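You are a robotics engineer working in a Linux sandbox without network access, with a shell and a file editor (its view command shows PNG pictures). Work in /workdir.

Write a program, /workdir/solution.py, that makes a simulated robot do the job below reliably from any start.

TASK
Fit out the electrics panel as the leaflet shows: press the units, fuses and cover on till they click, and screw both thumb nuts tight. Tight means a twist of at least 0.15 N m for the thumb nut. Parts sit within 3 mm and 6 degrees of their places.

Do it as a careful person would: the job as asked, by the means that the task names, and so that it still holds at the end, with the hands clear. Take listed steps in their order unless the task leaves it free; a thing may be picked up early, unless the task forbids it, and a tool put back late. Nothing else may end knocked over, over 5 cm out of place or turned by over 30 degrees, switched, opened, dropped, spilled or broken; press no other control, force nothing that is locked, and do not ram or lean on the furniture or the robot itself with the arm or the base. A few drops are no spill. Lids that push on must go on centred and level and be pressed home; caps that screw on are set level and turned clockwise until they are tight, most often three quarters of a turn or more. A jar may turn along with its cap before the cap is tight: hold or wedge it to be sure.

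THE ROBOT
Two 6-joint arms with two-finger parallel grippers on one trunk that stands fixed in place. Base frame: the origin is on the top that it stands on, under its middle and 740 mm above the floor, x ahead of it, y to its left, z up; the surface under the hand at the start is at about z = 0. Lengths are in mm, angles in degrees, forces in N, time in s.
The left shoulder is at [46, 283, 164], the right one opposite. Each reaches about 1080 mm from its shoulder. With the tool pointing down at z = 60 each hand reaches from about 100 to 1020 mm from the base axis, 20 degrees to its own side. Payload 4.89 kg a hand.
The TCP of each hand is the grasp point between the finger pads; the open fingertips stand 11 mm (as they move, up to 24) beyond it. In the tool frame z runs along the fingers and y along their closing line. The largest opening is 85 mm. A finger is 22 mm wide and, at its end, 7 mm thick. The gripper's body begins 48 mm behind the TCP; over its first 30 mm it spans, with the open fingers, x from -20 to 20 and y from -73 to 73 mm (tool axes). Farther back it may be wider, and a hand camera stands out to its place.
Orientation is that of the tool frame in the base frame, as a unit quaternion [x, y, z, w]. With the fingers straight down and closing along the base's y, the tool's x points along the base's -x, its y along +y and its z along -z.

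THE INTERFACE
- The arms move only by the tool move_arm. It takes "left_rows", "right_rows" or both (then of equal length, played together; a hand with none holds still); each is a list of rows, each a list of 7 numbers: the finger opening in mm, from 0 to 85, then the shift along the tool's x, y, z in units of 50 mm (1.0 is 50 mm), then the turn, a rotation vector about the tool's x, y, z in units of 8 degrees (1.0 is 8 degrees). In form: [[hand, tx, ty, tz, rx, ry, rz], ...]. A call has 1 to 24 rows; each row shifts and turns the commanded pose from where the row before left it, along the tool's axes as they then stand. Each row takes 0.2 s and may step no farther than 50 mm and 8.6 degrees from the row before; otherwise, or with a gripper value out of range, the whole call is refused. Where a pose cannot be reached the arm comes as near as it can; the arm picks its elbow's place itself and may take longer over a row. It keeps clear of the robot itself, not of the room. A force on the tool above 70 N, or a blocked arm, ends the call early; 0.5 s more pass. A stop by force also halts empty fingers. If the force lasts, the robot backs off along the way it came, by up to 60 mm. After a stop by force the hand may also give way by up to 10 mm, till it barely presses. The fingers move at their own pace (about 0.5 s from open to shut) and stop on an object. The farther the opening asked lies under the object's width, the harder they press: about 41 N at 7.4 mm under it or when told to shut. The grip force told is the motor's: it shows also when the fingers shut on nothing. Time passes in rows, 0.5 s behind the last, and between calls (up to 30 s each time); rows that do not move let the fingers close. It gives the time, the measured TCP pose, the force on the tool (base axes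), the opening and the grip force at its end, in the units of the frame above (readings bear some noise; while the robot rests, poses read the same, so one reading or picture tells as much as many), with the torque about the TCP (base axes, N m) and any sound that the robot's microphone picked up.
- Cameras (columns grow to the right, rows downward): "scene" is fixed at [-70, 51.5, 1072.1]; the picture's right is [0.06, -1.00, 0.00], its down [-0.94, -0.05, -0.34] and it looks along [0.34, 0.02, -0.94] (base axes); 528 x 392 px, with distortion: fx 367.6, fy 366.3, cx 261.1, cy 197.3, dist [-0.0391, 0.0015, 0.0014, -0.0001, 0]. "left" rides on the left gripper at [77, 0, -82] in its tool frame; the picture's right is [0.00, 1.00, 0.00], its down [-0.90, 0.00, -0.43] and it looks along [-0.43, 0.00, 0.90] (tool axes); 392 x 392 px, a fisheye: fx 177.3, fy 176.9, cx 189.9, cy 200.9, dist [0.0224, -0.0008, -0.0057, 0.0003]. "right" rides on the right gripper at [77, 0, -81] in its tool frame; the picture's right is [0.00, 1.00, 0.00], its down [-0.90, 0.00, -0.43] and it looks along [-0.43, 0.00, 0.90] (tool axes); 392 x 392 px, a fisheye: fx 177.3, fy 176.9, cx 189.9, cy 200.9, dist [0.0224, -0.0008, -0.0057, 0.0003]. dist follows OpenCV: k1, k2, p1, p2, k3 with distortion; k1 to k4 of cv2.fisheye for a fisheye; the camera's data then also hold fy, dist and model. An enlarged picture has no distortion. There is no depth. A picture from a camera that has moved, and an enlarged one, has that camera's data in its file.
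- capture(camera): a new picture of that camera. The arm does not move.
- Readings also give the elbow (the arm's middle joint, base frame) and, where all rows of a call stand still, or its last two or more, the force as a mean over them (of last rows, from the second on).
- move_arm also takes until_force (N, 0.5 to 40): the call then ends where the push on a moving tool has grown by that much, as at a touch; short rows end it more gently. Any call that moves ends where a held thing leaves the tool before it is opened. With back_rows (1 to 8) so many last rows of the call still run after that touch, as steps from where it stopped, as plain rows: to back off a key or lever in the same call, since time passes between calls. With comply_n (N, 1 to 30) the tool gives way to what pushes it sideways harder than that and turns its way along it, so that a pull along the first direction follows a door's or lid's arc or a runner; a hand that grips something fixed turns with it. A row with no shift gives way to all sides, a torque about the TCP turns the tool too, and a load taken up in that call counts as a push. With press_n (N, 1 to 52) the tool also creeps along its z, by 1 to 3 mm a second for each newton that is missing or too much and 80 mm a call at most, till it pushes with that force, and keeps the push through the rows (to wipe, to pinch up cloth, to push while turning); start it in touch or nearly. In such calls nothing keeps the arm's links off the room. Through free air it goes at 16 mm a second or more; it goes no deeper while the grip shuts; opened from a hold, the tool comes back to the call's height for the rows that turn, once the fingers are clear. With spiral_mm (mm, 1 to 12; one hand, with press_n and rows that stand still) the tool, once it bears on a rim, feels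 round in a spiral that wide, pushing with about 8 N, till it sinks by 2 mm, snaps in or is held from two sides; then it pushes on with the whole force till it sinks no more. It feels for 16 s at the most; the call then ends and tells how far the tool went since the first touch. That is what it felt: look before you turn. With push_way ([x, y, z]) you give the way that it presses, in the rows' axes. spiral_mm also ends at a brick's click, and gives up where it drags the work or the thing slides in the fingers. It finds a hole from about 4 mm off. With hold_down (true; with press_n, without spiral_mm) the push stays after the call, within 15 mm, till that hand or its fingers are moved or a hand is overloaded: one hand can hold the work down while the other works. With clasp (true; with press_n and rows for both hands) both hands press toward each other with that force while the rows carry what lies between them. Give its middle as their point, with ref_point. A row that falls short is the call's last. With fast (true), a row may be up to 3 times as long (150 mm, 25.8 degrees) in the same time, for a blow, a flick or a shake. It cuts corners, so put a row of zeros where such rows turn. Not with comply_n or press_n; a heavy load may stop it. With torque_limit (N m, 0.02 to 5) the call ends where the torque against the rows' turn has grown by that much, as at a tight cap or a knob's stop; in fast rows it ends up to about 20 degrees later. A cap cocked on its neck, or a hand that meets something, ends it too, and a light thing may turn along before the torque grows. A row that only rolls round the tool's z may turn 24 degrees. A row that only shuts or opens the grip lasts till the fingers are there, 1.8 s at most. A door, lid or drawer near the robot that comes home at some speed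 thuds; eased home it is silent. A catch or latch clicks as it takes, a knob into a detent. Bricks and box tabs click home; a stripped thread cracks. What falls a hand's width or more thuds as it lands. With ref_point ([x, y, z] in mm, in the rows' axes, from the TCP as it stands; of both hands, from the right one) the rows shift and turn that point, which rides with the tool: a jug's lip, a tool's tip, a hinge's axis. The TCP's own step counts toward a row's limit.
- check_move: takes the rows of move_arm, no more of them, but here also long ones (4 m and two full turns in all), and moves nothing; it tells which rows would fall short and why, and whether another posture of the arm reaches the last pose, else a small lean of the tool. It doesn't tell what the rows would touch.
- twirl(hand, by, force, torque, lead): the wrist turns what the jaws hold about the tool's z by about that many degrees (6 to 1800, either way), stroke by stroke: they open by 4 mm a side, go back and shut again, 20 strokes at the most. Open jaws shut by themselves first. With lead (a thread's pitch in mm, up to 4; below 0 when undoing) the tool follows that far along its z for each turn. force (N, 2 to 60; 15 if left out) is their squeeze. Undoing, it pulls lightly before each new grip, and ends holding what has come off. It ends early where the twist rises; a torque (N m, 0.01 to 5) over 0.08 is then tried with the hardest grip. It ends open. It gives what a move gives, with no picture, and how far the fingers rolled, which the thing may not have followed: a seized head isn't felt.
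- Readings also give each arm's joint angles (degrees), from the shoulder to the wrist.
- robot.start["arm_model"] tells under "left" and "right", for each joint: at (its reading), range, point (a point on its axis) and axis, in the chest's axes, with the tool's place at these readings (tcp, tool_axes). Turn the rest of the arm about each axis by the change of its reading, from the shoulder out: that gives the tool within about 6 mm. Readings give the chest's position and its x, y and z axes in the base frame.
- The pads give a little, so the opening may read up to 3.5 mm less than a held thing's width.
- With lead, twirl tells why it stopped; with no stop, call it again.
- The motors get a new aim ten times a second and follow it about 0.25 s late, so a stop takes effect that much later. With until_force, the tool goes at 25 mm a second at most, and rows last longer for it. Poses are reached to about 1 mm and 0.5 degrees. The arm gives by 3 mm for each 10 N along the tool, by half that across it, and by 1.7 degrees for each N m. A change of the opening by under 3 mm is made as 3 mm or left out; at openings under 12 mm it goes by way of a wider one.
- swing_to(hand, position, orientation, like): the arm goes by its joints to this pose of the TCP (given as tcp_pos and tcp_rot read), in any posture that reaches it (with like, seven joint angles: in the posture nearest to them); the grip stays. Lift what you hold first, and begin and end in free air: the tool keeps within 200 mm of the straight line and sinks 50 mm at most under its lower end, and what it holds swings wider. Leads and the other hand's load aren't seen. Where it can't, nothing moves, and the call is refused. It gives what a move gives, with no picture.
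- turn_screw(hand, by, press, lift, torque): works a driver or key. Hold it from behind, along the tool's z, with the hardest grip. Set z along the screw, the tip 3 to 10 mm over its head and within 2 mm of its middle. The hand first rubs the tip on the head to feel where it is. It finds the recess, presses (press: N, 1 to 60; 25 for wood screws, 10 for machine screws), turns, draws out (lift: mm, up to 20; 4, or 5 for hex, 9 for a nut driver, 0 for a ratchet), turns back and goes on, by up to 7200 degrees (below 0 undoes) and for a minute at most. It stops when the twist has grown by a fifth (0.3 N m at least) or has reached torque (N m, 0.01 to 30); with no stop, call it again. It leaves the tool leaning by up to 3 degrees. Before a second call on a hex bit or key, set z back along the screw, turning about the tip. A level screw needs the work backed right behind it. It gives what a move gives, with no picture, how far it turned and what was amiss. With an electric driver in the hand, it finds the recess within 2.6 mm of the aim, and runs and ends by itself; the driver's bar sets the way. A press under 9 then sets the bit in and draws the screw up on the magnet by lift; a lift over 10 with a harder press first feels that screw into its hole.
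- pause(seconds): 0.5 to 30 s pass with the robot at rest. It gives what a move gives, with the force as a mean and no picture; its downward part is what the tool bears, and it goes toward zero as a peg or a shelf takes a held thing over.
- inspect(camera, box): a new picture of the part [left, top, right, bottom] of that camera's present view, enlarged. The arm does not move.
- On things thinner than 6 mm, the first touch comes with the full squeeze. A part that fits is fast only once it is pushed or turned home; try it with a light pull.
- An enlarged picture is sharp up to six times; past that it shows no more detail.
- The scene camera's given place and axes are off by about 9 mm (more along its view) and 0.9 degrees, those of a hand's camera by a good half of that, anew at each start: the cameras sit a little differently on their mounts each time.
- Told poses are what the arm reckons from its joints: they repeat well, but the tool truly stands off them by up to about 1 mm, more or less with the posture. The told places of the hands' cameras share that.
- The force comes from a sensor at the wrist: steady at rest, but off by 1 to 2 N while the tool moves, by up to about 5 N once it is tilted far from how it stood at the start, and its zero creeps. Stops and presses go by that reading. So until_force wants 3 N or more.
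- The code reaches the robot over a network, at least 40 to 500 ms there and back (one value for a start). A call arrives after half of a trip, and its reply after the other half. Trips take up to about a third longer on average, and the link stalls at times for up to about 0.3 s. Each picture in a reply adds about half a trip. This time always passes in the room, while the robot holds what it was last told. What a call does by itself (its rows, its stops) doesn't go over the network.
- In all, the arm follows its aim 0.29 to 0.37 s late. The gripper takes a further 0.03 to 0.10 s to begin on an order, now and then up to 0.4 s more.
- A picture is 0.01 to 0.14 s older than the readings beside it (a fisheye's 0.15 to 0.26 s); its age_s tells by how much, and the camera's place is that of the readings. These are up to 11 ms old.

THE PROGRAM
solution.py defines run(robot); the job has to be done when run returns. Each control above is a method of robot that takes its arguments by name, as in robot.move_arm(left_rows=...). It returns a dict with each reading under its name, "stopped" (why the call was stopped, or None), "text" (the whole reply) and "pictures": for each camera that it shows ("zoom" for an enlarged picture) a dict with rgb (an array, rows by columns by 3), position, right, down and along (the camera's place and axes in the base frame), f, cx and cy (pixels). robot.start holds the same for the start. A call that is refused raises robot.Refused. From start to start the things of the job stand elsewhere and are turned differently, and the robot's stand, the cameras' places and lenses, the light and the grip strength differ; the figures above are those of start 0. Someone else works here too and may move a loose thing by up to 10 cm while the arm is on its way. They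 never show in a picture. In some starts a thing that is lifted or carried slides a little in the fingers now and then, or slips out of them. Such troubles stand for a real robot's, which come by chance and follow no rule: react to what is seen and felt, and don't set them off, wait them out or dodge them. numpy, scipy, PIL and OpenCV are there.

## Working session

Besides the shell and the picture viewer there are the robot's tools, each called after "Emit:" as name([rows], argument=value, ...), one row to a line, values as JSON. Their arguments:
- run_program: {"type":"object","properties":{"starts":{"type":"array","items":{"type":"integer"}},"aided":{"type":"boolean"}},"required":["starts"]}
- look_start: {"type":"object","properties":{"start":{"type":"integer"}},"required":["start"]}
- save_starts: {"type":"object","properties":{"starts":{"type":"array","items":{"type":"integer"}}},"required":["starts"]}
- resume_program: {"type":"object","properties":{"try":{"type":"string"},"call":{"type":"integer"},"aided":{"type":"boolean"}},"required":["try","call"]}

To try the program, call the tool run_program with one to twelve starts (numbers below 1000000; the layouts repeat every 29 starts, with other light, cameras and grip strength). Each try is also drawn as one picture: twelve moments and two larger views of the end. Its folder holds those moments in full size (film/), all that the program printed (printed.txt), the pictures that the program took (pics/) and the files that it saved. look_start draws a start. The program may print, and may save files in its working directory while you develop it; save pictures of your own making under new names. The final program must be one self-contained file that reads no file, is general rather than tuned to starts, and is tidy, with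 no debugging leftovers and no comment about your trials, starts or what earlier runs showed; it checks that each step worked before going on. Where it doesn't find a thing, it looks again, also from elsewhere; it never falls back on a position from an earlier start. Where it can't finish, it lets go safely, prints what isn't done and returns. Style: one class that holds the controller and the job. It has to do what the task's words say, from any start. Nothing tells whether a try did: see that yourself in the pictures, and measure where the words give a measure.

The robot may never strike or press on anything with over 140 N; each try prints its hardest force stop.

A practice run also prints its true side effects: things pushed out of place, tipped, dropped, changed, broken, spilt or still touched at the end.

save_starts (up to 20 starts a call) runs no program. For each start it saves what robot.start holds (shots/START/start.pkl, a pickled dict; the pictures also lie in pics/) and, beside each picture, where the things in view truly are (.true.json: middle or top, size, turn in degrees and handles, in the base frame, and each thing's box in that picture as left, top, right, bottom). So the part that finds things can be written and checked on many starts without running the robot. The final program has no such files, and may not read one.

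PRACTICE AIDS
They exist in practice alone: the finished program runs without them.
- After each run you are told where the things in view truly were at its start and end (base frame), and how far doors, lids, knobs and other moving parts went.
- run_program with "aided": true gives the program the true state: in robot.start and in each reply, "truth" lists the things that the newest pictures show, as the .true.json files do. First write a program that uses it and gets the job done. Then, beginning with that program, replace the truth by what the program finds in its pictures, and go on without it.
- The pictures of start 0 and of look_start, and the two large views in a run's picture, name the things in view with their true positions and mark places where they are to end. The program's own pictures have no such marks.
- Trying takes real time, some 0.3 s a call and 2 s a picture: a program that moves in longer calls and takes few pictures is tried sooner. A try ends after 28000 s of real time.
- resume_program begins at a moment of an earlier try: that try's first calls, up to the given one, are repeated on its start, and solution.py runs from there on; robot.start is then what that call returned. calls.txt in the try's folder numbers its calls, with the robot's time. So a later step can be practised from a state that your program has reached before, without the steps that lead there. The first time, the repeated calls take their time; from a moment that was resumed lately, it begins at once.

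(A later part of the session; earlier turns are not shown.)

```bash
cd /workdir/dev; sed -n 1,260p src/o_hold.py
```

```text
    # ------------------------------------------------------------------------
    # Taking parts
    # ------------------------------------------------------------------------

    def examine(self, part):
        """Looks at a part and its neighbours from close by and from several sides, to find just how they lie."""
        point = part.pose[:3, 3]
        doubts = misses_at(part, point)
        group = [other for other in self.neighbours(part, 25) if not other.examined] + [part]
        for hand in self.hands_for(point)[::-1 if doubts == 2 else 1]:
            rounds = [[self.look(hand, one.pose[:3, 3], 1.15 * one.radius + 16) for one in group]
                      for _ in self.tour(hand, point, part.radius, part)]
            if len(rounds) > 1:
                break
        part.examined = False
        for one, views in zip(group, zip(*rounds)):
            T, quality = None, 0.0
            for spread in (6, 12, 8):
                if quality < 0.8:
                    found = self.search(one, views, one.pose[:3, 3], spread, fine=True)
                    T, quality = max((T, quality), found, key=lambda fit: fit[1])
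            self.note_exam(one, views, T, quality)
            if quality > (0.45 if doubts and one is part else 0.6):
                one.pose, one.examined = self.tidied(one, T), True
        if not part.examined:
            part.misses.append(point)
            self.lose(part, point)
            raise RuntimeError("it was not made out from close by")
        return hand

    def tidied(self, part, T):
        """Settles what pictures do not tell: the bar is alike on both sides, and an upright flasher hides its plug."""
        if part.name == "clamp bar" and T[2, 2] < 0:
            return T @ pose(rotation=turn(Y * 180))
        if part.name == "flasher" and T[2, 2] > 0.9:
            return frame(T[:3, 3], T[:3, 2], part.pose[:3, 0])
        return T

    def neighbours(self, part, gap):
        """The other loose parts that may lie within the gap of this one, the nearest first."""
        def apart(other):
            return separation(part.shape.solids, part.pose[None], placed(other.shape.solids, other.pose))[0]

        loose = [other for other in self.parts if other is not part and other.pose is not None and not other.fitted]
        return sorted([other for other in loose if apart(other) < gap], key=apart)

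    def lose(self, part, point):
        """Forgets where the part is, but for the point that it was last at."""
        if part.hand:
            self.held[part.hand] = None
        part.pose, part.hand, part.last_at = None, None, np.array([*point[:2], 15.0])

    def hands_for(self, point):
        """Both hands, first the one that is better placed to work at the point."""
        reaches = {hand: np.linalg.norm(point[:2] - ARM_BASE[:2] * [1, SIDE[hand]]) for hand in HANDS}
        return sorted(HANDS, key=lambda hand: reaches[hand] + 1000 * (reaches[hand] < 270))

    def arm_worth(self, hand, poses, solids, other=None):
        """How well the arm takes the tool to all these poses: less near joint ends and near things."""
        joints = [solve_arm(hand, T) for T in poses]
        if any(q is None for q in joints) or np.ptp(joints, axis=0).max() > 70:
            return -np.inf
        room = self.room(hand, joints, NO_BALLS, solids, other).min()
        spare = np.minimum(joints - JOINT_RANGE[:, 0], JOINT_RANGE[:, 1] - joints).min()
        return -np.inf if room < 8 or spare < 3 else min(room, 30) / 30 + min(spare, 25) / 50 - 1.5

    def finger_room(self, part, hold, tools):
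        """The gaps between the fingers, as they let go at these poses on the panel, and all that is fitted before the part."""
        earlier = itertools.takewhile(lambda other: other is not part, self.parts)
        solids = PANEL.solids + BOARD[:2] + [s for other in earlier for s in placed(other.shape.solids, other.seat)]
        return separation(fingers(hold.width + RELEASE, hold.width), tools, solids)

    def limit_bites(self, part):
        """Works out how deep the fingers may take the part from above and still have room at its place."""
        bites = np.arange(2, 34, 0.5)
        for hold in part.holds:
            grasps = np.array([frame(Z * (part.shape.size[2] / 2 - bite + tip_reach(hold.width)), -Z, np.cross(hold.axis, -Z))
                               for bite in bites])
            free = np.array([self.finger_room(part, hold, part.seat @ turned @ grasps) for turned in part.turns[:4]]) > 0.3
            free = free.all(0) if part.name == "thumb nut" else free.any(0)
            hold.deepest = bites[np.argmin(np.r_[free, False]) - 1] - 1.5 if free[0] else 0

    def seatings(self, part, hand, hold, grasp, slack=0.0):
        """Yields the part's poses on the panel at which the hand can seat it when held like this, with their worths."""
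        if can_fit_by(part, hold, grasp[None], slack)[0]:
            seats = part.seat @ np.array(part.turns)
            solids = self.obstacles(but=part, near=(apply(self.panel[hand], part.seat[:3, 3]), 400))
            for seat, gap in zip(seats, self.finger_room(part, hold, seats @ grasp)):
                T = self.panel[hand] @ seat @ grasp
                worth = self.arm_worth(hand, [T, moved(T, 60 * Z)], solids) if gap > 0.2 - slack / 2 else -np.inf
                if worth > -np.inf:
                    yield worth + min(gap, 3) / 4, seat

    def best_seating(self, part):
        """How the held part is best set on the panel; None if it cannot be."""
        options = self.seatings(part, part.hand, part.hold, inverse(part.in_hand), slack=3.0)
        return max(options, key=lambda option: option[0], default=(0, None))[1]

    def floors(self, solids, below=np.inf):
        """The mat and the board as far as their tops are below a height, and the other solids."""
        flat = [s.colour in ("mat", "wood") and np.ptp(s.corners[..., 0]) > 200 and s.corners[..., 2].max() < below for s in solids]
        return list(itertools.compress(solids, flat)), list(itertools.compress(solids, np.logical_not(flat)))

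    def floors_under(self, part, solids):
        """The floors that the part rests on, set to the height at which it was seen to, and the other solids."""
        floors, others = self.floors(solids, apply(part.pose, part.shape.hull)[:, 2].min() + 5)
        gap = separation(part.shape.solids, part.pose[None], floors)[0]
        return placed(floors, pose(Z * gap * (abs(gap) < 3))), others

    def open_for(self, part, hold, grasps, floors, others):
        """For each grasp: the best opening to come with, what the room for it is worth, and the gap to the floor."""
        tools, openings = part.pose @ grasps, [w for w in hold.width + np.array([14, 9, 6]) if w <= 85]
        above = np.array([separation(fingers(w, hold.width), tools, floors) for w in openings])
        beside = np.array([np.minimum(separation(fingers(w, hold.width), tools, others) + 0.5,
                                      separation(gripper(w), grasps, part.shape.solids)) for w in openings]) * (above > 0.4)
        best = beside.max(0)
        return np.array(openings)[beside.argmax(0)], np.where(best > 1.5, 0.6 * np.log(best.clip(1, 6) / 6), -np.inf), above[-1]

    def grasps_on(self, part, floors, others):
        """Yields grasps by the part's faces: those that it can be fitted by at once, and those to pass it on from."""
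        down = -part.pose[2, :3]
        for hold in holds_of(part, unit(np.cross(Z, down) + 1e-6 * X), 6):
            if abs(hold.axis @ down) > (0.7 if hold.breadth else 0.45):
                continue
            steepest = unit(down - hold.axis * (hold.axis @ down))
            square = max([Z, -Z, np.cross(Z, hold.axis), np.cross(hold.axis, Z)], key=lambda way: way @ down)
            leans = [turn(hold.axis * angle) @ steepest for angle in (0, 12, -12, 25, -25)]
            for way in [square] + [way for way in leans if angle_between(way, square) > 7]:
                if angle_between(way, down) > 50:
                    continue
                g = grasps_of(part, hold, way, centred=angle_between(way, -Z) < 1 and not hold.breadth)
                worth = g.worth - angle_between(way, down) / 60 - min(angle_between(way, square), 30) / 40
                keep = np.flatnonzero(separation(gripper(hold.width), part.pose @ g.tools, floors) > 0.4)
                keep = keep[np.argsort(-worth[keep] - can_fit_by(part, hold, g.tools[keep]))[:70]]
                if not len(keep):
                    continue
                openings, room, above = self.open_for(part, hold, g.tools[keep], floors, others)
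                worth = worth[keep] + room - self.random.uniform(0, 0.4 * part.snags)
                onward = np.maximum(onward_worth(part, hold, g.tools[keep]), -3) - 1
                at_once = np.where(can_fit_by(part, hold, g.tools[keep]), worth, -np.inf)
                for direct, total in ((True, at_once), (False, worth + onward)):
                    for i in np.argsort(-total)[:4]:
                        yield Record(worth=total[i], hold=hold, grasp=g.tools[keep[i]], opening=openings[i], above=above[i], direct=direct)

    def plan_pick(self, part, hands):
        """Yields the grasps that a hand can come to, the best first."""
        solids, around = self.obstacles(but=part), self.obstacles(but=part, near=(part.pose[:3, 3], 220))
        floors, others = self.floors_under(part, around)
        close = [s for s in others if gaps(part.pose[:3, 3], [s]) < part.radius + 90]
        options = [Record(**{**vars(g), "worth": g.worth - 0.3 * rank, "hand": hand, "grasp": g.grasp @ flip})
                   for g in self.grasps_on(part, floors, close) if g.worth > -np.inf
                   for rank, hand in enumerate(hands) for flip in (np.eye(4), HALF_TURN)]
        checked = []
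        for option in sorted(options, key=lambda option: -option.worth):
            while checked and max(c.worth for c in checked) > option.worth:
                checked.sort(key=lambda c: c.worth)
                yield checked.pop()
            T = part.pose @ option.grasp
            line = np.array([backed(T, distance) for distance in (0, 25, 50, 90, 130)])
            option.worth += self.arm_worth(option.hand, [*line[::2], moved(T, 20 * Z)], solids)
            if option.worth > -np.inf:
                whole = gripper(option.opening)
                option.guard = separation(whole, line, GUARDED).min()
                spare = min(separation(whole[-3:], line, around).min() - 6, option.guard, separation(whole, line[1:], others).min() - 2)
                if spare > 0 and (not option.direct or any(self.seatings(part, option.hand, option.hold, option.grasp))):
                    option.worth -= max(8 - spare, 0) / 12
                    checked.append(option)
        yield from sorted(checked, key=lambda c: -c.worth)

    def ways_to_pick(self, part, hands):
        """The best few grasps. Poor ones are among them only when other things have failed."""
        return itertools.islice(itertools.takewhile(lambda plan: plan.worth > -7 - part.snags / 2, self.plan_pick(part, hands)), 20)

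    def would_free(self, part, other, T):
        """Whether the part could be picked up if the other one, or it itself, lay at T or (for None) were gone."""
        place, other.pose = other.pose, T
        freed = any(self.ways_to_pick(part, HANDS))
        other.pose = place
        return freed

    def in_reach(self, hand, T):
        """Asks the robot whether its own guard lets the tool go straight on to T."""
        step = inverse(self.aim[hand]) @ T
        row = np.r_[self.jaws[hand], step[:3, 3] / 50, turn_of(step) / 8].tolist()
        return "fall short" not in self.robot.check_move(**{hand + "_rows": [row]})["text"]

    def pick(self, part, seen_by, may_clear=True):
        """Picks the part up. If there is no way to, it picks up a neighbour that is in the way or drags the part."""
        barred, tries = -np.inf, 0
        for plan in self.ways_to_pick(part, [seen_by, OTHER[seen_by]]):
            if plan.guard < barred + 1.5 or tries > 7:
                continue
            hand, T, tries = plan.hand, part.pose @ plan.grasp, tries + 1
            rise = 22 + tip_reach(plan.hold.width) - apply(inverse(plan.grasp), part.shape.hull)[:, 2].min()
            self.make_room(hand, T[:3, 3])
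            line = [backed(T, distance) for distance in np.linspace(rise, max(rise, 130), 4)]
            joints = [solve_arm(hand, T) for T in line]
            if any(q is None for q in joints):
                continue
            outside = line[np.argmax(self.room(hand, joints, hand_balls(plan.opening), self.obstacles(but=part)).clip(None, 12))]
            try:
                self.go(hand, outside, plan.opening)
            except RuntimeError:
                self.trouble()
                continue
            if self.in_reach(hand, T):
                return self.take(part, plan, line[0], outside)
            barred = min(plan.guard, 12)
        part.snags += 1
        if part.name == "battery" and abs(part.pose[2, 0]) > 0.8 and (plan := self.plan_raising(part)):
            return self.raise_up(part, plan)
        for other in self.neighbours(part, 60) if may_clear and part.snags % 3 else ():
            if self.would_free(part, other, None):
                return self.pick(other, self.examine(other), may_clear=False)
        return self.drag(part, self.plan_drag(part))

    def take(self, part, plan, over, outside):
        """Goes from outside to just over the part, corrects the aim by a picture, grasps the part and lifts it out."""
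        hand = plan.hand
        self.say("plan", hand, plan.direct, round(plan.worth, 2), plan.hold.width, plan.grasp[:3, 3], over[:3, 2] * 10, round(plan.guard))
        self.slide(hand, over, step=25, exact=1.9)
        view = self.look(hand, part.pose[:3, 3], 1.1 * part.radius + 10)
        view.screens += self.screens(part, part.pose[:3, 3])
        found, borne = self.refit(part.shape, part.pose, view, 1.4, (2, 2, 0.1, 0.2, 0.2, 1))
        self.note('pre', part, view, found, borne)
        if borne < 0.35 or np.linalg.norm(difference(found, part.pose)[:3]) > 4:
            self.slide(hand, outside, step=25)
            raise RuntimeError("it is no longer where it was")
        T = found @ plan.grasp
        self.slide(hand, backed(T, np.linalg.norm((over - part.pose @ plan.grasp)[:3, 3]) - 18), exact=1.9)
        part.pose = found
        try:
            self.close_on(hand, part, plan.hold, T, plan.opening, 3.0 if plan.above < 2.5 else 0.0)
            part.picks, part.passes, part.snags = part.picks + 1, 0, 0
            self.slide(hand, moved(self.aim[hand], 12 * Z), step=6)
        finally:
            self.slide(hand, moved(outside, 12 * Z), step=20)
        self.measure_held(part)

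    def spot_worth(self, part, point, solids):
        """How well a part could be picked up from the spot: more for room round it, and away from the arms' bases."""
        walls = [s for s in solids if s.corners[..., 2].max() > point[2] + 1]
        bases = np.linalg.norm(point[:2] - ARM_BASE[:2] * [[1, 1], [1, -1]], axis=1).min()
        return 1.5 * np.log(np.clip(gaps(point + 3 * Z, walls) - part.radius + 10, 1, 80)) + min(bases, 330) / 100 + min(bases, 210) / 15

    def stances(self, part, solids):
        """Poses at which the shut fingertips rest on the part, flat or with one edge. The roomy and upright ones come first."""
        body, shut, count = placed(part.shape.solids, part.pose), gripper(0), 3000
        leans = self.random.choice([0, 0, 14, -14, 24, -24, 33, -33, 40, -40], count)
        under, astray = self.random.uniform(-6, 6, (count, 2)), self.random.uniform(-1, 1, (count, 2)) * part.radius / 3
        tools = np.array([pointing_down((0, 0, 0), self.random.uniform(0, 360)) @ pose(rotation=turn(X * lean)) for lean in leans])
        tips = np.c_[under[:, 0], np.where(leans, -6.6 * np.sign(tools[:, 2, 1]), under[:, 1]), np.full(count, tip_reach(0))]
        tools[:, :3, 3] = body[0].corners.mean((0, 1)) + np.c_[astray, np.zeros(count)] - np.einsum("nij,nj->ni", tools[:, :3, :3], tips)
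        for _ in range(5):
            tools[:, 2, 3] -= separation(shut[:2], tools, body).clip(None, 0)
        room = np.minimum(separation(shut, tools, GUARDED) - 1, separation(shut, tools, solids) - 1.5)
        worth = room.clip(None, 8) / 8 - np.abs(leans) / 30 - np.abs(under[:, 0]) / 10 - np.linalg.norm(astray, axis=1) / 4
        return np.array([tools[i] for i in np.argsort(-worth) if room[i] > 0][:120])
```

```bash
cd /workdir/dev; sed -n 261,480p src/o_hold.py
```

```text
    def slides(self, part, around):
        """Free ways for the part to slide and turn on its ground, each as a series of motions. Those to roomy spots come first."""
        centre, floors, options = part.pose[:3, 3], self.floors(around)[0], []
        close = [s for s in around if gaps(centre, [s]) < 100 + part.radius]
        for bearing, length, angle in itertools.product(range(0, 360, 20), (9, 20, 36, 60, 95), (0, 22, -22, 45, -45, 68, -68, 90)):
            shift = length * turn(Z * (bearing + self.random.uniform(0, 20))) @ X
            shares = np.linspace(0, 1, max(length // 6, abs(angle) // 4) + 2)
            motions = np.array([pose(centre + share * shift, turn(Z * share * angle)) @ pose(-centre) for share in shares])
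            room = separation(part.shape.solids, pose(Z) @ motions @ part.pose, close)
            grounds = heights(centre + shares[2:, None] * shift, floors)
            if room.min() > min(room[0] - 0.5, 0) and room[-1] > 0 and np.ptp(grounds) < 1 and self.in_work_area((centre + shift)[None])[0]:
                worth = self.spot_worth(part, np.r_[(centre + shift)[:2], grounds[-1]], around)
                options.append((worth - length / 100 - abs(angle) / 90 + self.random.normal(0, 0.5), motions))
        return [motions for _, motions in sorted(options, key=lambda option: -option[0])]

    def plan_drag(self, part):
        """A hand, its pose on the part, and motions that take the part to where it can be picked up, or toward there."""
        centre, solids, shut = part.pose[:3, 3], self.obstacles(but=part), gripper(0)
        around = sum(self.floors_under(part, self.obstacles(but=part, near=(centre, 330))), [])
        slides, stances = self.slides(part, around), self.stances(part, around)
        ends = [motions[-1] @ part.pose for motions in slides]
        goals = list(itertools.islice((T for T in ends[:250] if self.would_free(part, part, T)), 6))
        left = [min((np.linalg.norm(difference(goal, T) * [1, 1, 1, 0.4, 0.4, 0.4]) for goal in goals), default=0) for T in ends]
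        for motions in (slides[i] for i in np.argsort(np.round(left), kind="stable") if len(stances)):
            fit = stances
            for motion in motions[::-2]:
                fit = fit[(separation(shut, motion @ fit, GUARDED) > 1) & (separation(shut, motion @ fit, around) > 1.5)]
            for T, hand in itertools.product(fit[:12], self.hands_for(centre)):
                over = np.array([backed(moved(motion @ T, 12 * Z), back) for motion in motions[[0, -1]] for back in (0, 25, 50, 100)])
                if (self.arm_worth(hand, [T, motions[-1] @ T, over[3], over[-1]], solids) > -np.inf
                        and separation(shut, over, GUARDED + around).min() > 1):
                    return Record(hand=hand, tool=T, motions=motions)
        raise RuntimeError("no way was found to grasp it")

    def drag(self, part, plan):
        """Presses lightly on the part with the shut fingertips and draws it along."""
        hand, T, start = plan.hand, plan.tool, part.pose
        self.say("drag", hand, T[:3, 3], T[:3, 2] * 10, difference(plan.motions[-1] @ start, start))
        self.make_room(hand, T[:3, 3])
        self.go(hand, backed(moved(T, 12 * Z), 100), 0)
        self.slide(hand, backed(moved(T, 12 * Z), 10), step=25, exact=1.9)
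        self.slide(hand, moved(T, 8 * Z), exact=1.9)
        self.lose(part, start[:3, 3])
        if self.feel(hand, moved(T, -6 * Z), 3, 1):
            touch, heavy = self.aim[hand], part.name == "battery"
            pressing = moved(touch, -(2.2 + 3 * heavy) * Z)
            self.slide(hand, pressing)
            self.follow(hand, list(plan.motions @ pressing), until_force=13 + 5 * heavy)
            part.pose, part.examined = self.tool(hand) @ inverse(touch) @ start, False
        self.tell(hand, plan.motions[-1] @ T, "dragged")
        self.slide(hand, moved(self.tool(hand), 12 * Z), step=6)
        self.slide(hand, backed(self.aim[hand], 100), step=20)

    def plan_raising(self, battery):
        """A hand, its grasp on a terminal of the battery that lies on its side, and motions that tip it onto its foot."""
        centre, out = battery.pose[:3, 3], battery.pose[:3, 2]
        solids, axis = self.obstacles(but=battery), unit(np.cross(out, Z))
        others = self.floors_under(battery, self.obstacles(but=battery, near=(centre, 400)))[1]
        pivot = apply(battery.pose, battery.shape.size / 2 * [-np.sign(battery.pose[2, 0]), 0, -1])
        best = (-np.inf, None)
        for terminal, side, angle, slide in itertools.product(battery.shape.solids[2:], (1, -1), (88, 76), (0, 25, 50, 75)):
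            way = turn(axis * -14) @ -Z
            tip = apply(battery.pose, terminal.corners.mean((0, 1))) + 8 * out - 2 * Z
            T = backed(frame(tip, way, side * out), tip_reach(13))
            motions = np.array([pose(pivot + share * (slide * out + 2 * Z), turn(axis * angle * share)) @ pose(-pivot)
                                for share in np.linspace(0, 1, 24)])
            standing = pose(pivot + slide * out + Z, turn(axis * 90)) @ pose(-pivot) @ battery.pose
            tools = np.array([backed(T, 80), *(motions[::4] @ T), backed(motions[-1] @ T, 60)])
            room = min(separation(battery.shape.solids, np.array([standing, *(motions[4::4] @ battery.pose)]), others).min(),
                       separation(gripper(30), tools, others + GUARDED).min(), 20)
            for hand in HANDS if room > 2 else ():
                reach = min(self.arm_worth(hand, pair, solids) for pair in zip(tools, tools[1:]))
                worth = reach + room / 10 + angle / 30 - slide / 50 + self.random.normal(0, 0.1 * battery.snags)
                if worth > best[0]:
                    best = (worth, Record(hand=hand, tool=T, motions=motions))
        return best[1]

    def raise_up(self, battery, plan):
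        """On its side the battery is too wide for the fingers, so it is stood up by a terminal."""
        hand, T, out = plan.hand, plan.tool, battery.pose[:3, 2]
        self.say("raise", hand, T[:3, 3], T[:3, 2] * 10, T[:3, 0] * 10, difference(plan.motions[-1] @ battery.pose, battery.pose))
        self.make_room(hand, T[:3, 3])
        self.go(hand, backed(moved(T, 6 * out), 80), 28)
        self.slide(hand, backed(moved(T, 6 * out), 20), step=20, exact=1.9)
        self.feel(hand, moved(T, 6 * out), 4, 3)
        self.feel(hand, moved(self.aim[hand], -10 * out), 3, 1)
        self.tell(hand, T, "at terminal")
        self.lose(battery, battery.pose[:3, 3])
        if self.grip(hand, 0) > 8:
            self.tell(hand, T, "gripped")
            self.follow(hand, list(plan.motions @ self.aim[hand]), until_force=25)
            self.tell(hand, plan.motions[-1] @ T, "raised")
        self.grip(hand, 30)
        self.slide(hand, backed(moved(self.tool(hand), 5 * Z), 60), step=10)

    def close_on(self, hand, part, hold, T, opening, beyond):
        """Feels its way on to T, or a little beyond till it touches, and shuts the fingers on the part."""
        start, advance = self.aim[hand], tip_reach(hold.width) - tip_reach(opening)
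        touched = self.feel(hand, backed(T, 3), step=5)
        if not touched:
            touched = self.feel(hand, backed(T, -beyond - (beyond > 0) * advance), step=1)
        self.tell(hand, T, "close_on")
        if touched:
            self.slide(hand, backed(self.tool(hand), advance + 0.5))
        if (T[:3, 3] - self.tool(hand)[:3, 3]) @ T[:3, 2] > 3.5:
            self.slide(hand, start)
            raise RuntimeError("the fingers met something on the way")
        if not hold.width - 4 < self.grip(hand, hold.width - 12) < hold.width + 1.5:
            self.grip(hand, opening)
            self.slide(hand, start)
            raise RuntimeError("the fingers did not shut on it")
        in_hand = inverse(self.tool(hand)) @ part.pose
        if part.hand:
            self.held[part.hand] = None
        part.hand, part.hold, part.in_hand, self.held[hand] = hand, hold, self.between_pads(hold, in_hand), part

    def between_pads(self, hold, in_hand):
        """A part's pose in the tool frame once the pads have centred it and turned its faces to them."""
        R = in_hand[:3, :3]
        axis = R @ hold.axis if hold.breadth else unit(Y - R[:, 2] * R[1, 2])
        swing = unit(np.cross(axis, Y * np.sign(axis[1]))) * angle_between(axis, Y * np.sign(axis[1]))
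        return pose(in_hand[:3, 3] * [1, 0, 1], turn(swing) @ R)

    def is_held(self, part):
        return self.opening(part.hand) > max(self.jaws[part.hand] + 1.5, part.hold.width - 10)

    def measure_held(self, part):
        """Finds from the hand's own camera how the part sits between the pads."""
        hand = part.hand
        if not self.is_held(part):
            raise RuntimeError("it has slipped out of the fingers")
        self.rest(hand)
        view = self.look(hand, (self.tool(hand) @ part.in_hand)[:3, 3], min(1.1 * part.radius + 8, 75))
        T, borne = self.refit(part.shape, view.tool @ part.in_hand, view, 1.2, (1, 0.5, 1, 0.5, 2, 0.5))
        self.note("held", part, view, T, borne)
        if borne > 0.35:
            part.in_hand = inverse(view.tool) @ T

    def measure_plug(self, part):
        """The round flasher hides its plug from the hand that holds it, so it is shown to the other hand's camera."""
        hand, other, side = part.hand, OTHER[part.hand], SIDE[part.hand]
        point, bottom = np.array([290, 60 * side, 310]), apply(part.in_hand, -Z * (part.shape.size[2] - PLUG_LENGTH) / 2)
        way, toward_eye = (turn(Z * -135 * side) @ turn(Y * -rise) @ X for rise in (20, 65))
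        self.park(other)
        views = []
        for roll in (-50, 0, 50):
            self.go(hand, frame(point, way, turn(way * roll) @ Z) @ pose(-bottom), exact=1.9)
            if not views:
                self.go(other, self.camera_at(other, point + 150 * toward_eye, -30 * side), 85, exact=1.9)
            view = self.look(other, apply(self.tool(hand), bottom / 1.5), 36)
            view.camera, view.screens = inverse(self.tool(hand)) @ view.camera, gripper(self.opening(hand))
            views.append(view)
        self.park(other)
        can = placed(part.shape.solids[:2], np.eye(4))
        T, _ = fit_edges(shape(can), part.in_hand, views, (2.5, 2, 1.5, 1, 0.8), 0.3, (2, 2, 2, 1, 1, 1))
        for view in views:
            view.screens = view.screens + placed(can, T)
        fits = [fit_edges(shape(part.shape.solids[2:], step=1), T @ pose(rotation=turn(Z * angle)), views, (1.2, 1, 0.8, 0.6, 0.5),
                          0.2, (0.2, 0.2, 0.2, 0.1, 0.1, 8)) for angle in range(0, 180, 10)]
        T, borne = max(fits, key=lambda fit: fit[1])
        self.note_plug(part, views, T, fits)
        if borne > 0.35:
            part.in_hand = frame(part.in_hand[:3, 3], part.in_hand[:3, 2], T[:3, 0])

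    def plan_handover(self, part, least):
        """The other hand's grasp, and the part's pose at which both arms reach it well."""
        giver, taker, held_by = part.hand, OTHER[part.hand], inverse(part.in_hand)
        options = []
        for g in top_grasps(part, part.hold.axis):
            worth = g.worth + handover_worth(room_beside(part.hold, held_by[None], g)[0])
            for i in np.argsort(-worth)[:3]:
                for grasp in (g.tools[i], g.tools[i] @ HALF_TURN):
                    if worth[i] > least and any(self.seatings(part, taker, g.hold, grasp)):
                        options.append((worth[i], g.hold, grasp))
        for hold in holds_of(part, part.hold.axis, 2) if not options else ():
            for way in (Z, np.cross(Z, hold.axis), np.cross(hold.axis, Z)):
                g = grasps_of(part, hold, way)
                worth = g.worth + handover_worth(room_beside(part.hold, held_by[None], g)[0]) + onward_worth(part, hold, g.tools)
                options += [(worth.max(), hold, g.tools[worth.argmax()] @ flip) for flip in (np.eye(4), HALF_TURN)]
        solids, best = self.obstacles(), (-np.inf,)
        for worth, hold, grasp in sorted(options, key=lambda option: -option[0])[:6]:
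            if worth <= max(best[0], least - 1.5) or separation(gripper(hold.width + 12), (part.in_hand @ grasp)[None], gripper(part.hold.width)[-4:])[0] < 10:
                continue
            ways = {giver: held_by[:3, 2], taker: grasp[:3, 2]}
            across = unit(ways["right"] - ways["left"])
            for _ in range(120):
                down = ways["right"] + ways["left"] + self.random.normal(0, 0.35, 3)
                R = turn(self.random.normal(0, 14, 3)) @ frame((0, 0, 0), Y, -Z)[:3, :3] @ frame((0, 0, 0), across, down)[:3, :3].T
                P = pose(self.random.uniform((190, -130, 130), (380, 130, 290)), R)
                A, B = P @ held_by, P @ grasp
                total = worth + self.arm_worth(giver, [A, backed(A, 50)], solids) - P[2, 3] / 400
                if total > best[0]:
                    total += self.arm_worth(taker, [B, backed(B, 60)], solids, solve_arm(giver, A))
                    if total > best[0] and min(separation(gripper(60), np.array([A, B]), solids)) > 25:
                        best = (total, hold, grasp, P)
        return best[1:]

    def hand_over(self, part, hold, grasp, P):
        giver, taker = part.hand, OTHER[part.hand]
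        part.passes += 1
        if self.joints(taker)[0] < 100:
            self.park(taker)
        self.go(giver, P @ inverse(part.in_hand), exact=1.9)
        self.measure_held(part)
        part.pose, width = self.tool(giver) @ part.in_hand, part.hold.width
        opening, T = min(hold.width + 12, 85), part.pose @ grasp
        rise = 22 + tip_reach(hold.width) - apply(inverse(grasp), part.shape.hull)[:, 2].min()
        self.go(taker, backed(T, rise), opening, exact=1.9)
        view = self.look(taker, part.pose[:3, 3], 1.1 * part.radius + 14)
        view.screens += placed(gripper(self.opening(giver)), self.tool(giver))
        found, borne = self.refit(part.shape, part.pose, view, 1.5, (1, 1, 1, 0.3, 0.3, 0.3))
        self.note("taker", part, view, found, borne)
        if borne > 0.35:
            part.pose = found
        T = part.pose @ grasp
        self.slide(taker, backed(T, rise - 16), exact=1.9)
        self.close_on(taker, part, hold, T, opening, 2.5 if part.name.endswith("fuse") else 0.0)
        self.grip(giver, width + 14)
        self.slide(giver, backed(self.aim[giver], 50), step=20)
        self.measure_held(part)
```

```bash
cd /workdir/dev; cat src/p_fit.py src/q_job.py; cat dev0.py
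```

```text
    # ------------------------------------------------------------------------
    # Fitting parts
    # ------------------------------------------------------------------------

    def bring(self, part):
        """Brings the held part just over its place. Returns the pose at which it will sit."""
        hand, panel, seat = part.hand, self.panel[part.hand], self.best_seating(part)
        if seat is None:
            raise RuntimeError("it cannot be fitted as it is held")
        self.make_room(hand, (panel @ seat)[:3, 3])
        T = panel @ seat @ inverse(part.in_hand)
        over = part.depth + 6
        self.go(hand, moved(T, Z * (over + (110 if part.name == "battery" else 30))))
        self.slide(hand, moved(T, Z * over), step=15, exact=1.9)
        self.measure_held(part)
        return self.measure_panel(part, seat) @ seat

    def measure_panel(self, part, seat):
        """Finds the panel afresh from the picture of the place under the held part."""
        hand, panel = part.hand, self.panel[part.hand]
        view = self.look(hand, apply(panel, seat[:3, 3] + Z * (part.depth - part.shape.size[2] / 2)), 60)
        view.screens += placed(part.shape.solids, view.tool @ part.in_hand)
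        view.screens += [s for other in self.parts if other.fitted for s in placed(other.shape.solids, other.pose)]
        T, borne = fit_edges(PANEL, panel, [view], (2.5, 2, 1.5, 1, 0.8, 0.6), 0.05, (1, 1, 0.7, 0.2, 0.2, 0.3))
        self.note_panel(view, seat, T, borne)
        return T if borne > 0.35 else panel

    def align(self, part, goal):
        """Shifts the hand till the underside of the held part is just where it is at the goal."""
        hand, foot = part.hand, -Z * part.shape.size[2] / 2
        for attempt in range(6):
            miss = apply(goal, foot) - apply(self.tool(hand) @ part.in_hand, foot)
            self.say("miss", miss)
            if np.linalg.norm(miss * [1, 1, 0.3]) < 0.3 + 0.07 * attempt:
                return
            self.follow(hand, [moved(self.aim[hand], miss * (0.8 if attempt else 1))])

    def press(self, hand, force, spiral=None):
        """Presses straight down, feeling round for a hole if a spiral is given."""
        options = {"spiral_mm": spiral} if spiral else {}
        self.follow(hand, [self.aim[hand]] * (2 if spiral else 12), press_n=force, push_way=(-self.aim[hand][2, :3]).tolist(), **options)

    def insert(self, part):
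        """Puts the held part in its place and makes it fast."""
        hand, seat = part.hand, self.bring(part)
        T, over = seat @ inverse(part.in_hand), Z * (part.depth + 2.5)
        self.slide(hand, moved(T, over))
        self.align(part, moved(seat, over))
        start, self.clicked = self.aim[hand], False

        def sunk():
            return part.depth - (self.tool(hand)[2, 3] - T[2, 3])

        self.feel(hand, moved(start, -over - 2 * Z), 4, 1)
        self.tell(hand, T, "felt")
        if part.clicks or sunk() < part.depth - 2:
            self.press(hand, 30 if part.clicks else 10, spiral=3 + 2 * (part.snags > 0))
            self.tell(hand, T, "pressed")
        if part.clicks and not self.clicked and sunk() > 3:
            self.press(hand, 45)
            self.tell(hand, T, "pressed hard")
        entered = self.clicked if part.clicks else sunk() > (6 if part.name == "thumb nut" else part.depth - 6)
        if not entered:
            self.slide(hand, self.tool(hand))
            stuck = self.feel(hand, moved(self.aim[hand], 5 * Z), 8, 1)
            self.tell(hand, T, "pulled")
            if not stuck or not part.clicks:
                self.slide(hand, moved(self.aim[hand], over + 10 * Z), step=5)
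                raise RuntimeError("it did not go in")
        part.entered = True
        if part.name == "thumb nut":
            part.worked_from, seat = (hand, pose(self.tool(hand)[:3, 3] * [1, 1, 0] + T[2, 3] * Z, T[:3, :3])), moved(seat, Z)
            self.screw(hand, RUN_DOWN)
        self.let_go(part)
        if part.clicks and not self.clicked:
            self.press_home(hand, part, seat)
        if not (self.clicked and part.clicks or self.sits(hand, part, seat)):
            raise RuntimeError("it does not sit right")
        part.pose, part.fitted = seat, True

    def screw(self, hand, angle):
        """Turns the nut between the fingers clockwise by the angle, or till it is tight. Tells whether it is."""
        for _ in range(5):
            reading = self.call("twirl", hand=hand, by=min(angle, 1800), torque=TIGHT, lead=1.0)
            self.tell(hand, self.aim[hand], "twirl")
            self.take_aim(hand)
            angle -= abs(reading["fingers rolled"])
            if reading["stopped"] or angle < 60:
                break
        return "twist" in str(reading["stopped"])

    def tighten(self, nut):
        """Goes back to a nut that was run down its stud, and screws it tight."""
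        hand, T = nut.worked_from
        nut.tight = False
        self.make_room(hand, T[:3, 3])
        self.go(hand, moved(T, 45 * Z), nut.holds[0].width + 14)
        self.slide(hand, moved(T, 16 * Z), step=15, exact=1.9)
        self.feel(hand, moved(T, 0.5 * Z), 6, 3)
        self.tell(hand, T, "at nut")
        nut.tight = self.screw(hand, 3000)
        self.tell(hand, T, "tightened")
        self.grip(hand, nut.holds[0].width + 14)
        self.slide(hand, moved(self.aim[hand], 40 * Z), step=15)
        if not (nut.tight and self.sits(hand, nut, nut.pose)):
            nut.tight = False
            raise RuntimeError("the nut did not get tight")

    def press_home(self, hand, part, seat):
        """Presses with the shut fingertips on a part that stands in its place."""
        self.grip(hand, 0)
        T = pose(seat[:3, 3] + Z * (part.shape.size[2] / 2 + tip_reach(0)), self.aim[hand][:3, :3])
        self.slide(hand, moved(T, Z * (part.depth + 4)), exact=1.9)
        self.feel(hand, moved(T, -2 * Z), 4, 1)
        self.press(hand, 45)
        self.tell(hand, T, "pressed home")
        self.slide(hand, moved(self.aim[hand], 45 * Z), step=15)
        self.grip(hand, 60)

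    def sits(self, hand, part, seat):
        """Whether the picture from the hand above it shows the part at its seat."""
        self.rest(hand)
        view = self.look(hand, seat[:3, 3], min(1.1 * part.radius + 10, 90))
        view.screens += [s for other in self.parts if other.fitted and other is not part for s in placed(other.shape.solids, other.pose)]
        T, borne = self.refit(part.shape, seat, view, 1.4, (1, 1, 2, 0.5, 0.5, 1))
        part.pose = seat
        self.note("sits", part, view, T, borne)
        return borne > 0.3 and np.linalg.norm(difference(T, seat)[:3] * [1, 1, 0.55]) < 2.6

    def is_home(self, part, hand):
        """Whether the part, as the hand has just examined it, sits in its place; a nut may be higher on its stud."""
        misses = np.array([difference(part.pose, self.panel[hand] @ part.seat @ turned) for turned in part.turns])
        if part.name == "thumb nut":
            return np.linalg.norm(misses[0, :2]) < 2.5 and abs(misses[0, 2]) < 9
        return np.linalg.norm(misses[0, :3]) < 2.6 and (part.name == "flasher" or np.linalg.norm(misses[:, 3:], axis=1).min() < 5)

    def let_go(self, part):
        hand = part.hand
        part.pose, part.examined = self.tool(hand) @ part.in_hand, False
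        rise = 14 + tip_reach(0) - apply(part.in_hand, part.shape.hull)[:, 2].min()
        self.grip(hand, part.hold.width + RELEASE + 0.5)
        part.hand = self.held[hand] = None
        self.slide(hand, backed(self.tool(hand), rise), step=15)

    def put_down(self, part):
        """Lays the held part on a free spot, where it can be taken afresh."""
        hand, grasp, solids = part.hand, inverse(part.in_hand), self.obstacles()
        faces = [Z, -Z, *(way for hold in holds_of(part, part.hold.axis, 2) for way in (hold.axis, -hold.axis))]
        under = max(faces, key=lambda way: way @ grasp[:3, 2])
        under = under if angle_between(under, grasp[:3, 2]) < 45 else grasp[:3, 2]
        level = frame((0, 0, 0), under, np.roll(under, 1) + 0.1)
        floors, others = self.floors(solids)
        best = (-np.inf, None)
        for _ in range(400):
            place = apply(self.panel[hand], self.random.uniform((-230, -330, 0), (130, 330, 0)))
            ring = heights(place + np.c_[outline(8) * (part.radius + 22), np.zeros(8)], floors)
            worth = self.spot_worth(part, place + Z * ring[0], solids) - np.ptp(ring)
            if worth > best[0]:
                P = pointing_down(place, self.random.uniform(0, 360)) @ inverse(level)
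                P = moved(P, Z * (ring[0] - apply(P, part.shape.hull)[:, 2].min()))
                worth += self.arm_worth(hand, [P @ grasp, moved(P @ grasp, 60 * Z)], solids)
                if worth > best[0] and separation(gripper(part.hold.width + 10), (P @ grasp)[None], others)[0] > 8:
                    best = (worth, P @ grasp)
        if best[1] is None:
            raise RuntimeError("there is no room to put it down")
        T = best[1]
        self.make_room(hand, T[:3, 3])
        self.go(hand, moved(T, 45 * Z))
        self.slide(hand, moved(T, 18 * Z), step=15)
        self.feel(hand, moved(T, -4 * Z), 4, 1.5)
        self.let_go(part)

    # ------------------------------------------------------------------------
    # The job
    # ------------------------------------------------------------------------

    def advance(self, part):
        """Takes the part one step on from wherever it is."""
        held = self.held["left"] or self.held["right"]
        if held and (held is not part or part.snags > 1):
            self.put_down(held)
        elif part.pose is None:
            self.find_again(part)
        elif not held:
            seen_by = self.examine(part)
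            part.fitted = part.entered and self.is_home(part, seen_by)
            if not part.fitted:
                self.pick(part, seen_by)
        elif self.best_seating(part) is not None:
            if part.name == "flasher":
                self.measure_plug(part)
            self.insert(part)
        elif part.passes < 3 and (plan := self.plan_handover(part, -1.3 - 0.4 * part.picks)):
            self.hand_over(part, *plan)
        else:
            self.put_down(part)

    def fit(self, part):
        """Goes on with a part till it is fitted or the tries are used up."""
        self.say("-----", part.name)
        for _ in range(30):
            try:
                self.advance(part)
            except (RuntimeError, ValueError, np.linalg.LinAlgError) as trouble:
                print(f"{part.name}: {trouble}")
                self.trouble()
                part.snags += 1
                for held in filter(None, list(self.held.values())):
                    if not self.is_held(held):
                        self.lose(held, self.tool(held.hand)[:3, 3])
            self.save()
            if part.fitted:
                break
        return part.fitted

    def attempt(self, step, *arguments):
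        """Tries a step up to three times. Tells whether it worked."""
        for _ in range(3):
            try:
                step(*arguments)
                return True
            except (RuntimeError, ValueError, np.linalg.LinAlgError) as trouble:
                print(f"{step.__name__}: {trouble}")
                self.trouble()
        return False

    def finish(self):
        """Fits all parts in their order, then tightens the nuts by turns."""
        if all(part.fitted or self.fit(part) for part in self.parts):
            first, second = self.parts[-2:]
            for nut in (first, second, first):
                self.attempt(self.tighten, nut)

    def do_job(self):
        for part in self.parts:
            self.limit_bites(part)
        if self.attempt(self.explore):
            self.save()
            self.finish()
        for held in filter(None, list(self.held.values())):
            self.attempt(self.put_down, held)
        for hand in sorted(HANDS, key=lambda hand: self.joints(hand)[0]):
            self.attempt(self.park, hand)
        left = [part.name for part in self.parts if not part.fitted or part.name == "thumb nut" and not part.tight]
        print("Not done: " + ", ".join(left) if left else "The panel is fitted out.")


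def run(robot):
    PanelFitter(robot).do_job()
import sys,re,traceback
sys.path.insert(0,'/workdir/dev')
from devutil import *
G=load(); G.pop("run"); globals().update(G)
np.set_printoptions(suppress=True,precision=1,linewidth=200)
class Dev(PanelFitter):
    quiet=False; shots=0
    def say(s,*a): print(f"[{s.robot.calls} {s.reading['clock']:.0f}s]",*a,flush=True,file=open('log.txt','a'))
    def true(s,part,T):
        L=s.robot.truth; L=L['things'] if isinstance(L,dict) else L or []
        L=[t for t in L if kind(t)==part.name]
        if not L: return ''
        t=min(L,key=lambda t:np.linalg.norm(T[:3,3]-t['centre']))
        return f"err {T[:3,3]-t['centre']} tilt {angle_between(T[:3,2],Z):.1f}/{t['tilt']}"
    def snap(s,tag,items,view):
        s.shots+=1; cv2.imwrite(f'v{s.shots:03d}_{tag}.jpg',draw(G,items,view)[:,:,::-1])
    def note(s,tag,part,view,T,borne):
        was=view.tool@part.in_hand if part.hand==view.hand else part.pose; d=difference(T,was); R=view.tool[:3,:3]
        s.say(tag,part.name,view.hand,f'b{borne:.2f}',d[:3]@R,d[3:]@R,s.true(part,T),f'v{s.shots+1}'); s.snap(tag,[(part.shape,T)],view)
    def note_panel(s,view,seat,T,borne):
        d=difference(T@seat,s.panel[view.hand]@seat); s.say('panel',f'b{borne:.2f}',d[:3],d[3:],f'v{s.shots+1}'); s.snap('panel',[(PANEL,T)],view)
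    def note_plug(s,part,views,T,fits):
        s.shots+=1; s.say('plug',difference(T,part.in_hand),' '.join(f'{turn_of(inverse(part.in_hand)@F)[2]:.0f}:{b:.2f}' for F,b in sorted(fits,key=lambda f:-f[1])[:7]),f'v{s.shots}')
        cv2.imwrite(f'v{s.shots:03d}_plug.jpg',np.hstack([cv2.resize(draw(G,[(part.shape,T)],v),(700,700)) for v in views])[:,:,::-1]); pickle.dump((views,part.in_hand),open('plug.pk','wb'))
    def tell(s,hand,T,tag=''):
        r=s.reading; s.say(tag,'off',difference(s.tool(hand),T),'F',s.force(hand),'M',r[hand+'_ft_torque'],'op',s.opening(hand),[l.split('; the commanded')[0].split('hand): ')[-1] for l in r['text'].split('\n') if not re.match(r'(left|right|chest)[_ ]|clock|.*stops so far',l)])
    def state(s):
        return dict(mount=s.mount,told_mount=s.told_mount,lens=s.lens,cast=s.cast,panel=s.panel,fixtures=s.fixtures,aim=s.aim,jaws=s.jaws,reading={k:v for k,v in s.reading.items() if k not in('pictures','truth')},
            parts=[{k:v for k,v in vars(p).items() if k not in('shape','holds')} for p in s.parts])
    def save(s,tag=''):
        pickle.dump(s.state(),open(f'state{s.robot.calls}.pk','wb')); s.say('saved',tag)
    def trouble(s):
        e=sys.exc_info()[1]; s.say('TROUBLE',repr(e)[:200],'|',' '.join(f.name for f in traceback.extract_tb(e.__traceback__)[1:]),s.reading.get('heard') or '')
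        if not isinstance(e,RuntimeError): s.say(traceback.format_exc()[-600:])
        s.troubles=getattr(s,'troubles',0)+1
        if s.troubles>s.patience: raise SystemExit('too many troubles')
    patience=10
    def call(s,control,**a):
        r=PanelFitter.call(s,control,**a)
        if r['stopped'] and 'as was asked' not in r['stopped'] and 'it sank' not in r['stopped'] and control!='twirl' or 'leant' in r['text'] or r.get('heard') and 'snap' not in r['heard']: s.say('STOP',r['stopped'],re.findall('.*leant.*',r['text']),r.get('heard'),[f.name for f in traceback.extract_stack()[-6:-2]])
        return r
    def in_reach(s,hand,T):
        step = inverse(s.aim[hand]) @ T
        t=s.robot.check_move(**{hand + "_rows": [np.r_[s.jaws[hand], step[:3, 3] / 50, turn_of(step) / 8].tolist()]})["text"]
        if "fall short" in t: s.say('GUARD',t[:260].replace('\n',' '),T[:3,3],T[:3,2],T[:3,0])
        return "fall short" not in t
    def note_spot(s,part,q):
        if part.pose is None: s.say('spot',part.name,'NONE'); return
        L=[t for t in s.robot.ever.values() if kind(t)==part.name]; e=min([np.linalg.norm(part.pose[:3,3]-t['centre']) for t in L],default=-1)
        if e>8 or q<0.45 or part.misses or part.picks: s.say('spot',part.name,round(q,2),part.pose[:3,3],f'err {e:.0f}')
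    def note_exam(s,part,views,T,q):
        if T is None: s.say('exam',part.name,'NONE'); return
        s.say('exam',part.name,views[0].hand,f'q{q:.2f}',T[:3,3].round(),s.true(part,T),f'v{s.shots+1}'); s.shots+=1
        cv2.imwrite(f'v{s.shots:03d}_exam.jpg',np.hstack([draw(G,[(part.shape,T)],v) for v in views])[:,:,::-1])
    def keep(s,views):
        if s.robot.ever and start_number()<58:
            pickle.dump(dict(survey=[Record(**{**vars(v),'tones':{}}) for v in views],truth=list(s.robot.ever.values()),told=s.told_mount,mount=s.mount,panel=s.panel),open(f'/workdir/data2/{start_number()}.pkl','wb'))
def make(robot,state=None,calls=0):
    r=Spy(robot); r.calls=calls
    if state is None: return Dev(r)
    S=pickle.load(open(state,'rb')); j=Dev.__new__(Dev); j.robot=r; j.reading=robot.start; j.random=np.random.default_rng(0); j.parts=new_parts(); j.held={h:None for h in HANDS}; j.surveyed=True; j.clicked=False
    for p,d in zip(j.parts,S.pop('parts')):
        vars(p).update({k:v for k,v in d.items() if k in('pose','hand','in_hand','fitted','hold','examined','last_at','misses','picks','passes','snags','worked_from','tight','entered')})
        if p.hand: j.held[p.hand]=p
    vars(j).update(S)
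    for p in j.parts: j.limit_bites(p)
    if robot.start: j.reading=robot.start
    return j
def off(run,call):
    return make(Record(start=None,Refused=Exception),glob.glob(f'/workdir/runs/{run}*/state{call}.pk')[0],call)

def go_on(j,which=range(13)):
    all(j.fit(j.parts[i]) for i in which if not j.parts[i].fitted)
class Replay:
    """serves the recorded pictures of a run, by call number"""
    Refused=Exception
    def __init__(s,run):
        s.dir=glob.glob(f'/workdir/runs/{run}')[0]; s.n=int(s.dir.split('start')[-1]); s.start=pickle.load(open(f'/workdir/shots/{s.n}/start.pkl','rb'))
    def view(s,j,k,hand,opening=85):
        p=json.load(open(f'{s.dir}/pics/{k:03d}_zoom.json')); p=p.get('camera',p) if 'f' not in p else p
        tool=camera_pose(p)@inverse(j.told_mount[hand])
        return Record(rgb=cv2.imread(f'{s.dir}/pics/{k:03d}_zoom.png')[:,:,::-1].copy(),f=p['f'],centre=np.array([p['cx'],p['cy']]),hand=hand,tool=tool,camera=tool@j.mount[hand],tones={},screens=placed(gripper(opening)[:-1],tool),arms=(np.zeros((1,3)),np.zeros(1)))
    def calls(s): return sorted(int(f[-12:-9]) for f in glob.glob(s.dir+'/pics/*_zoom.png'))
```

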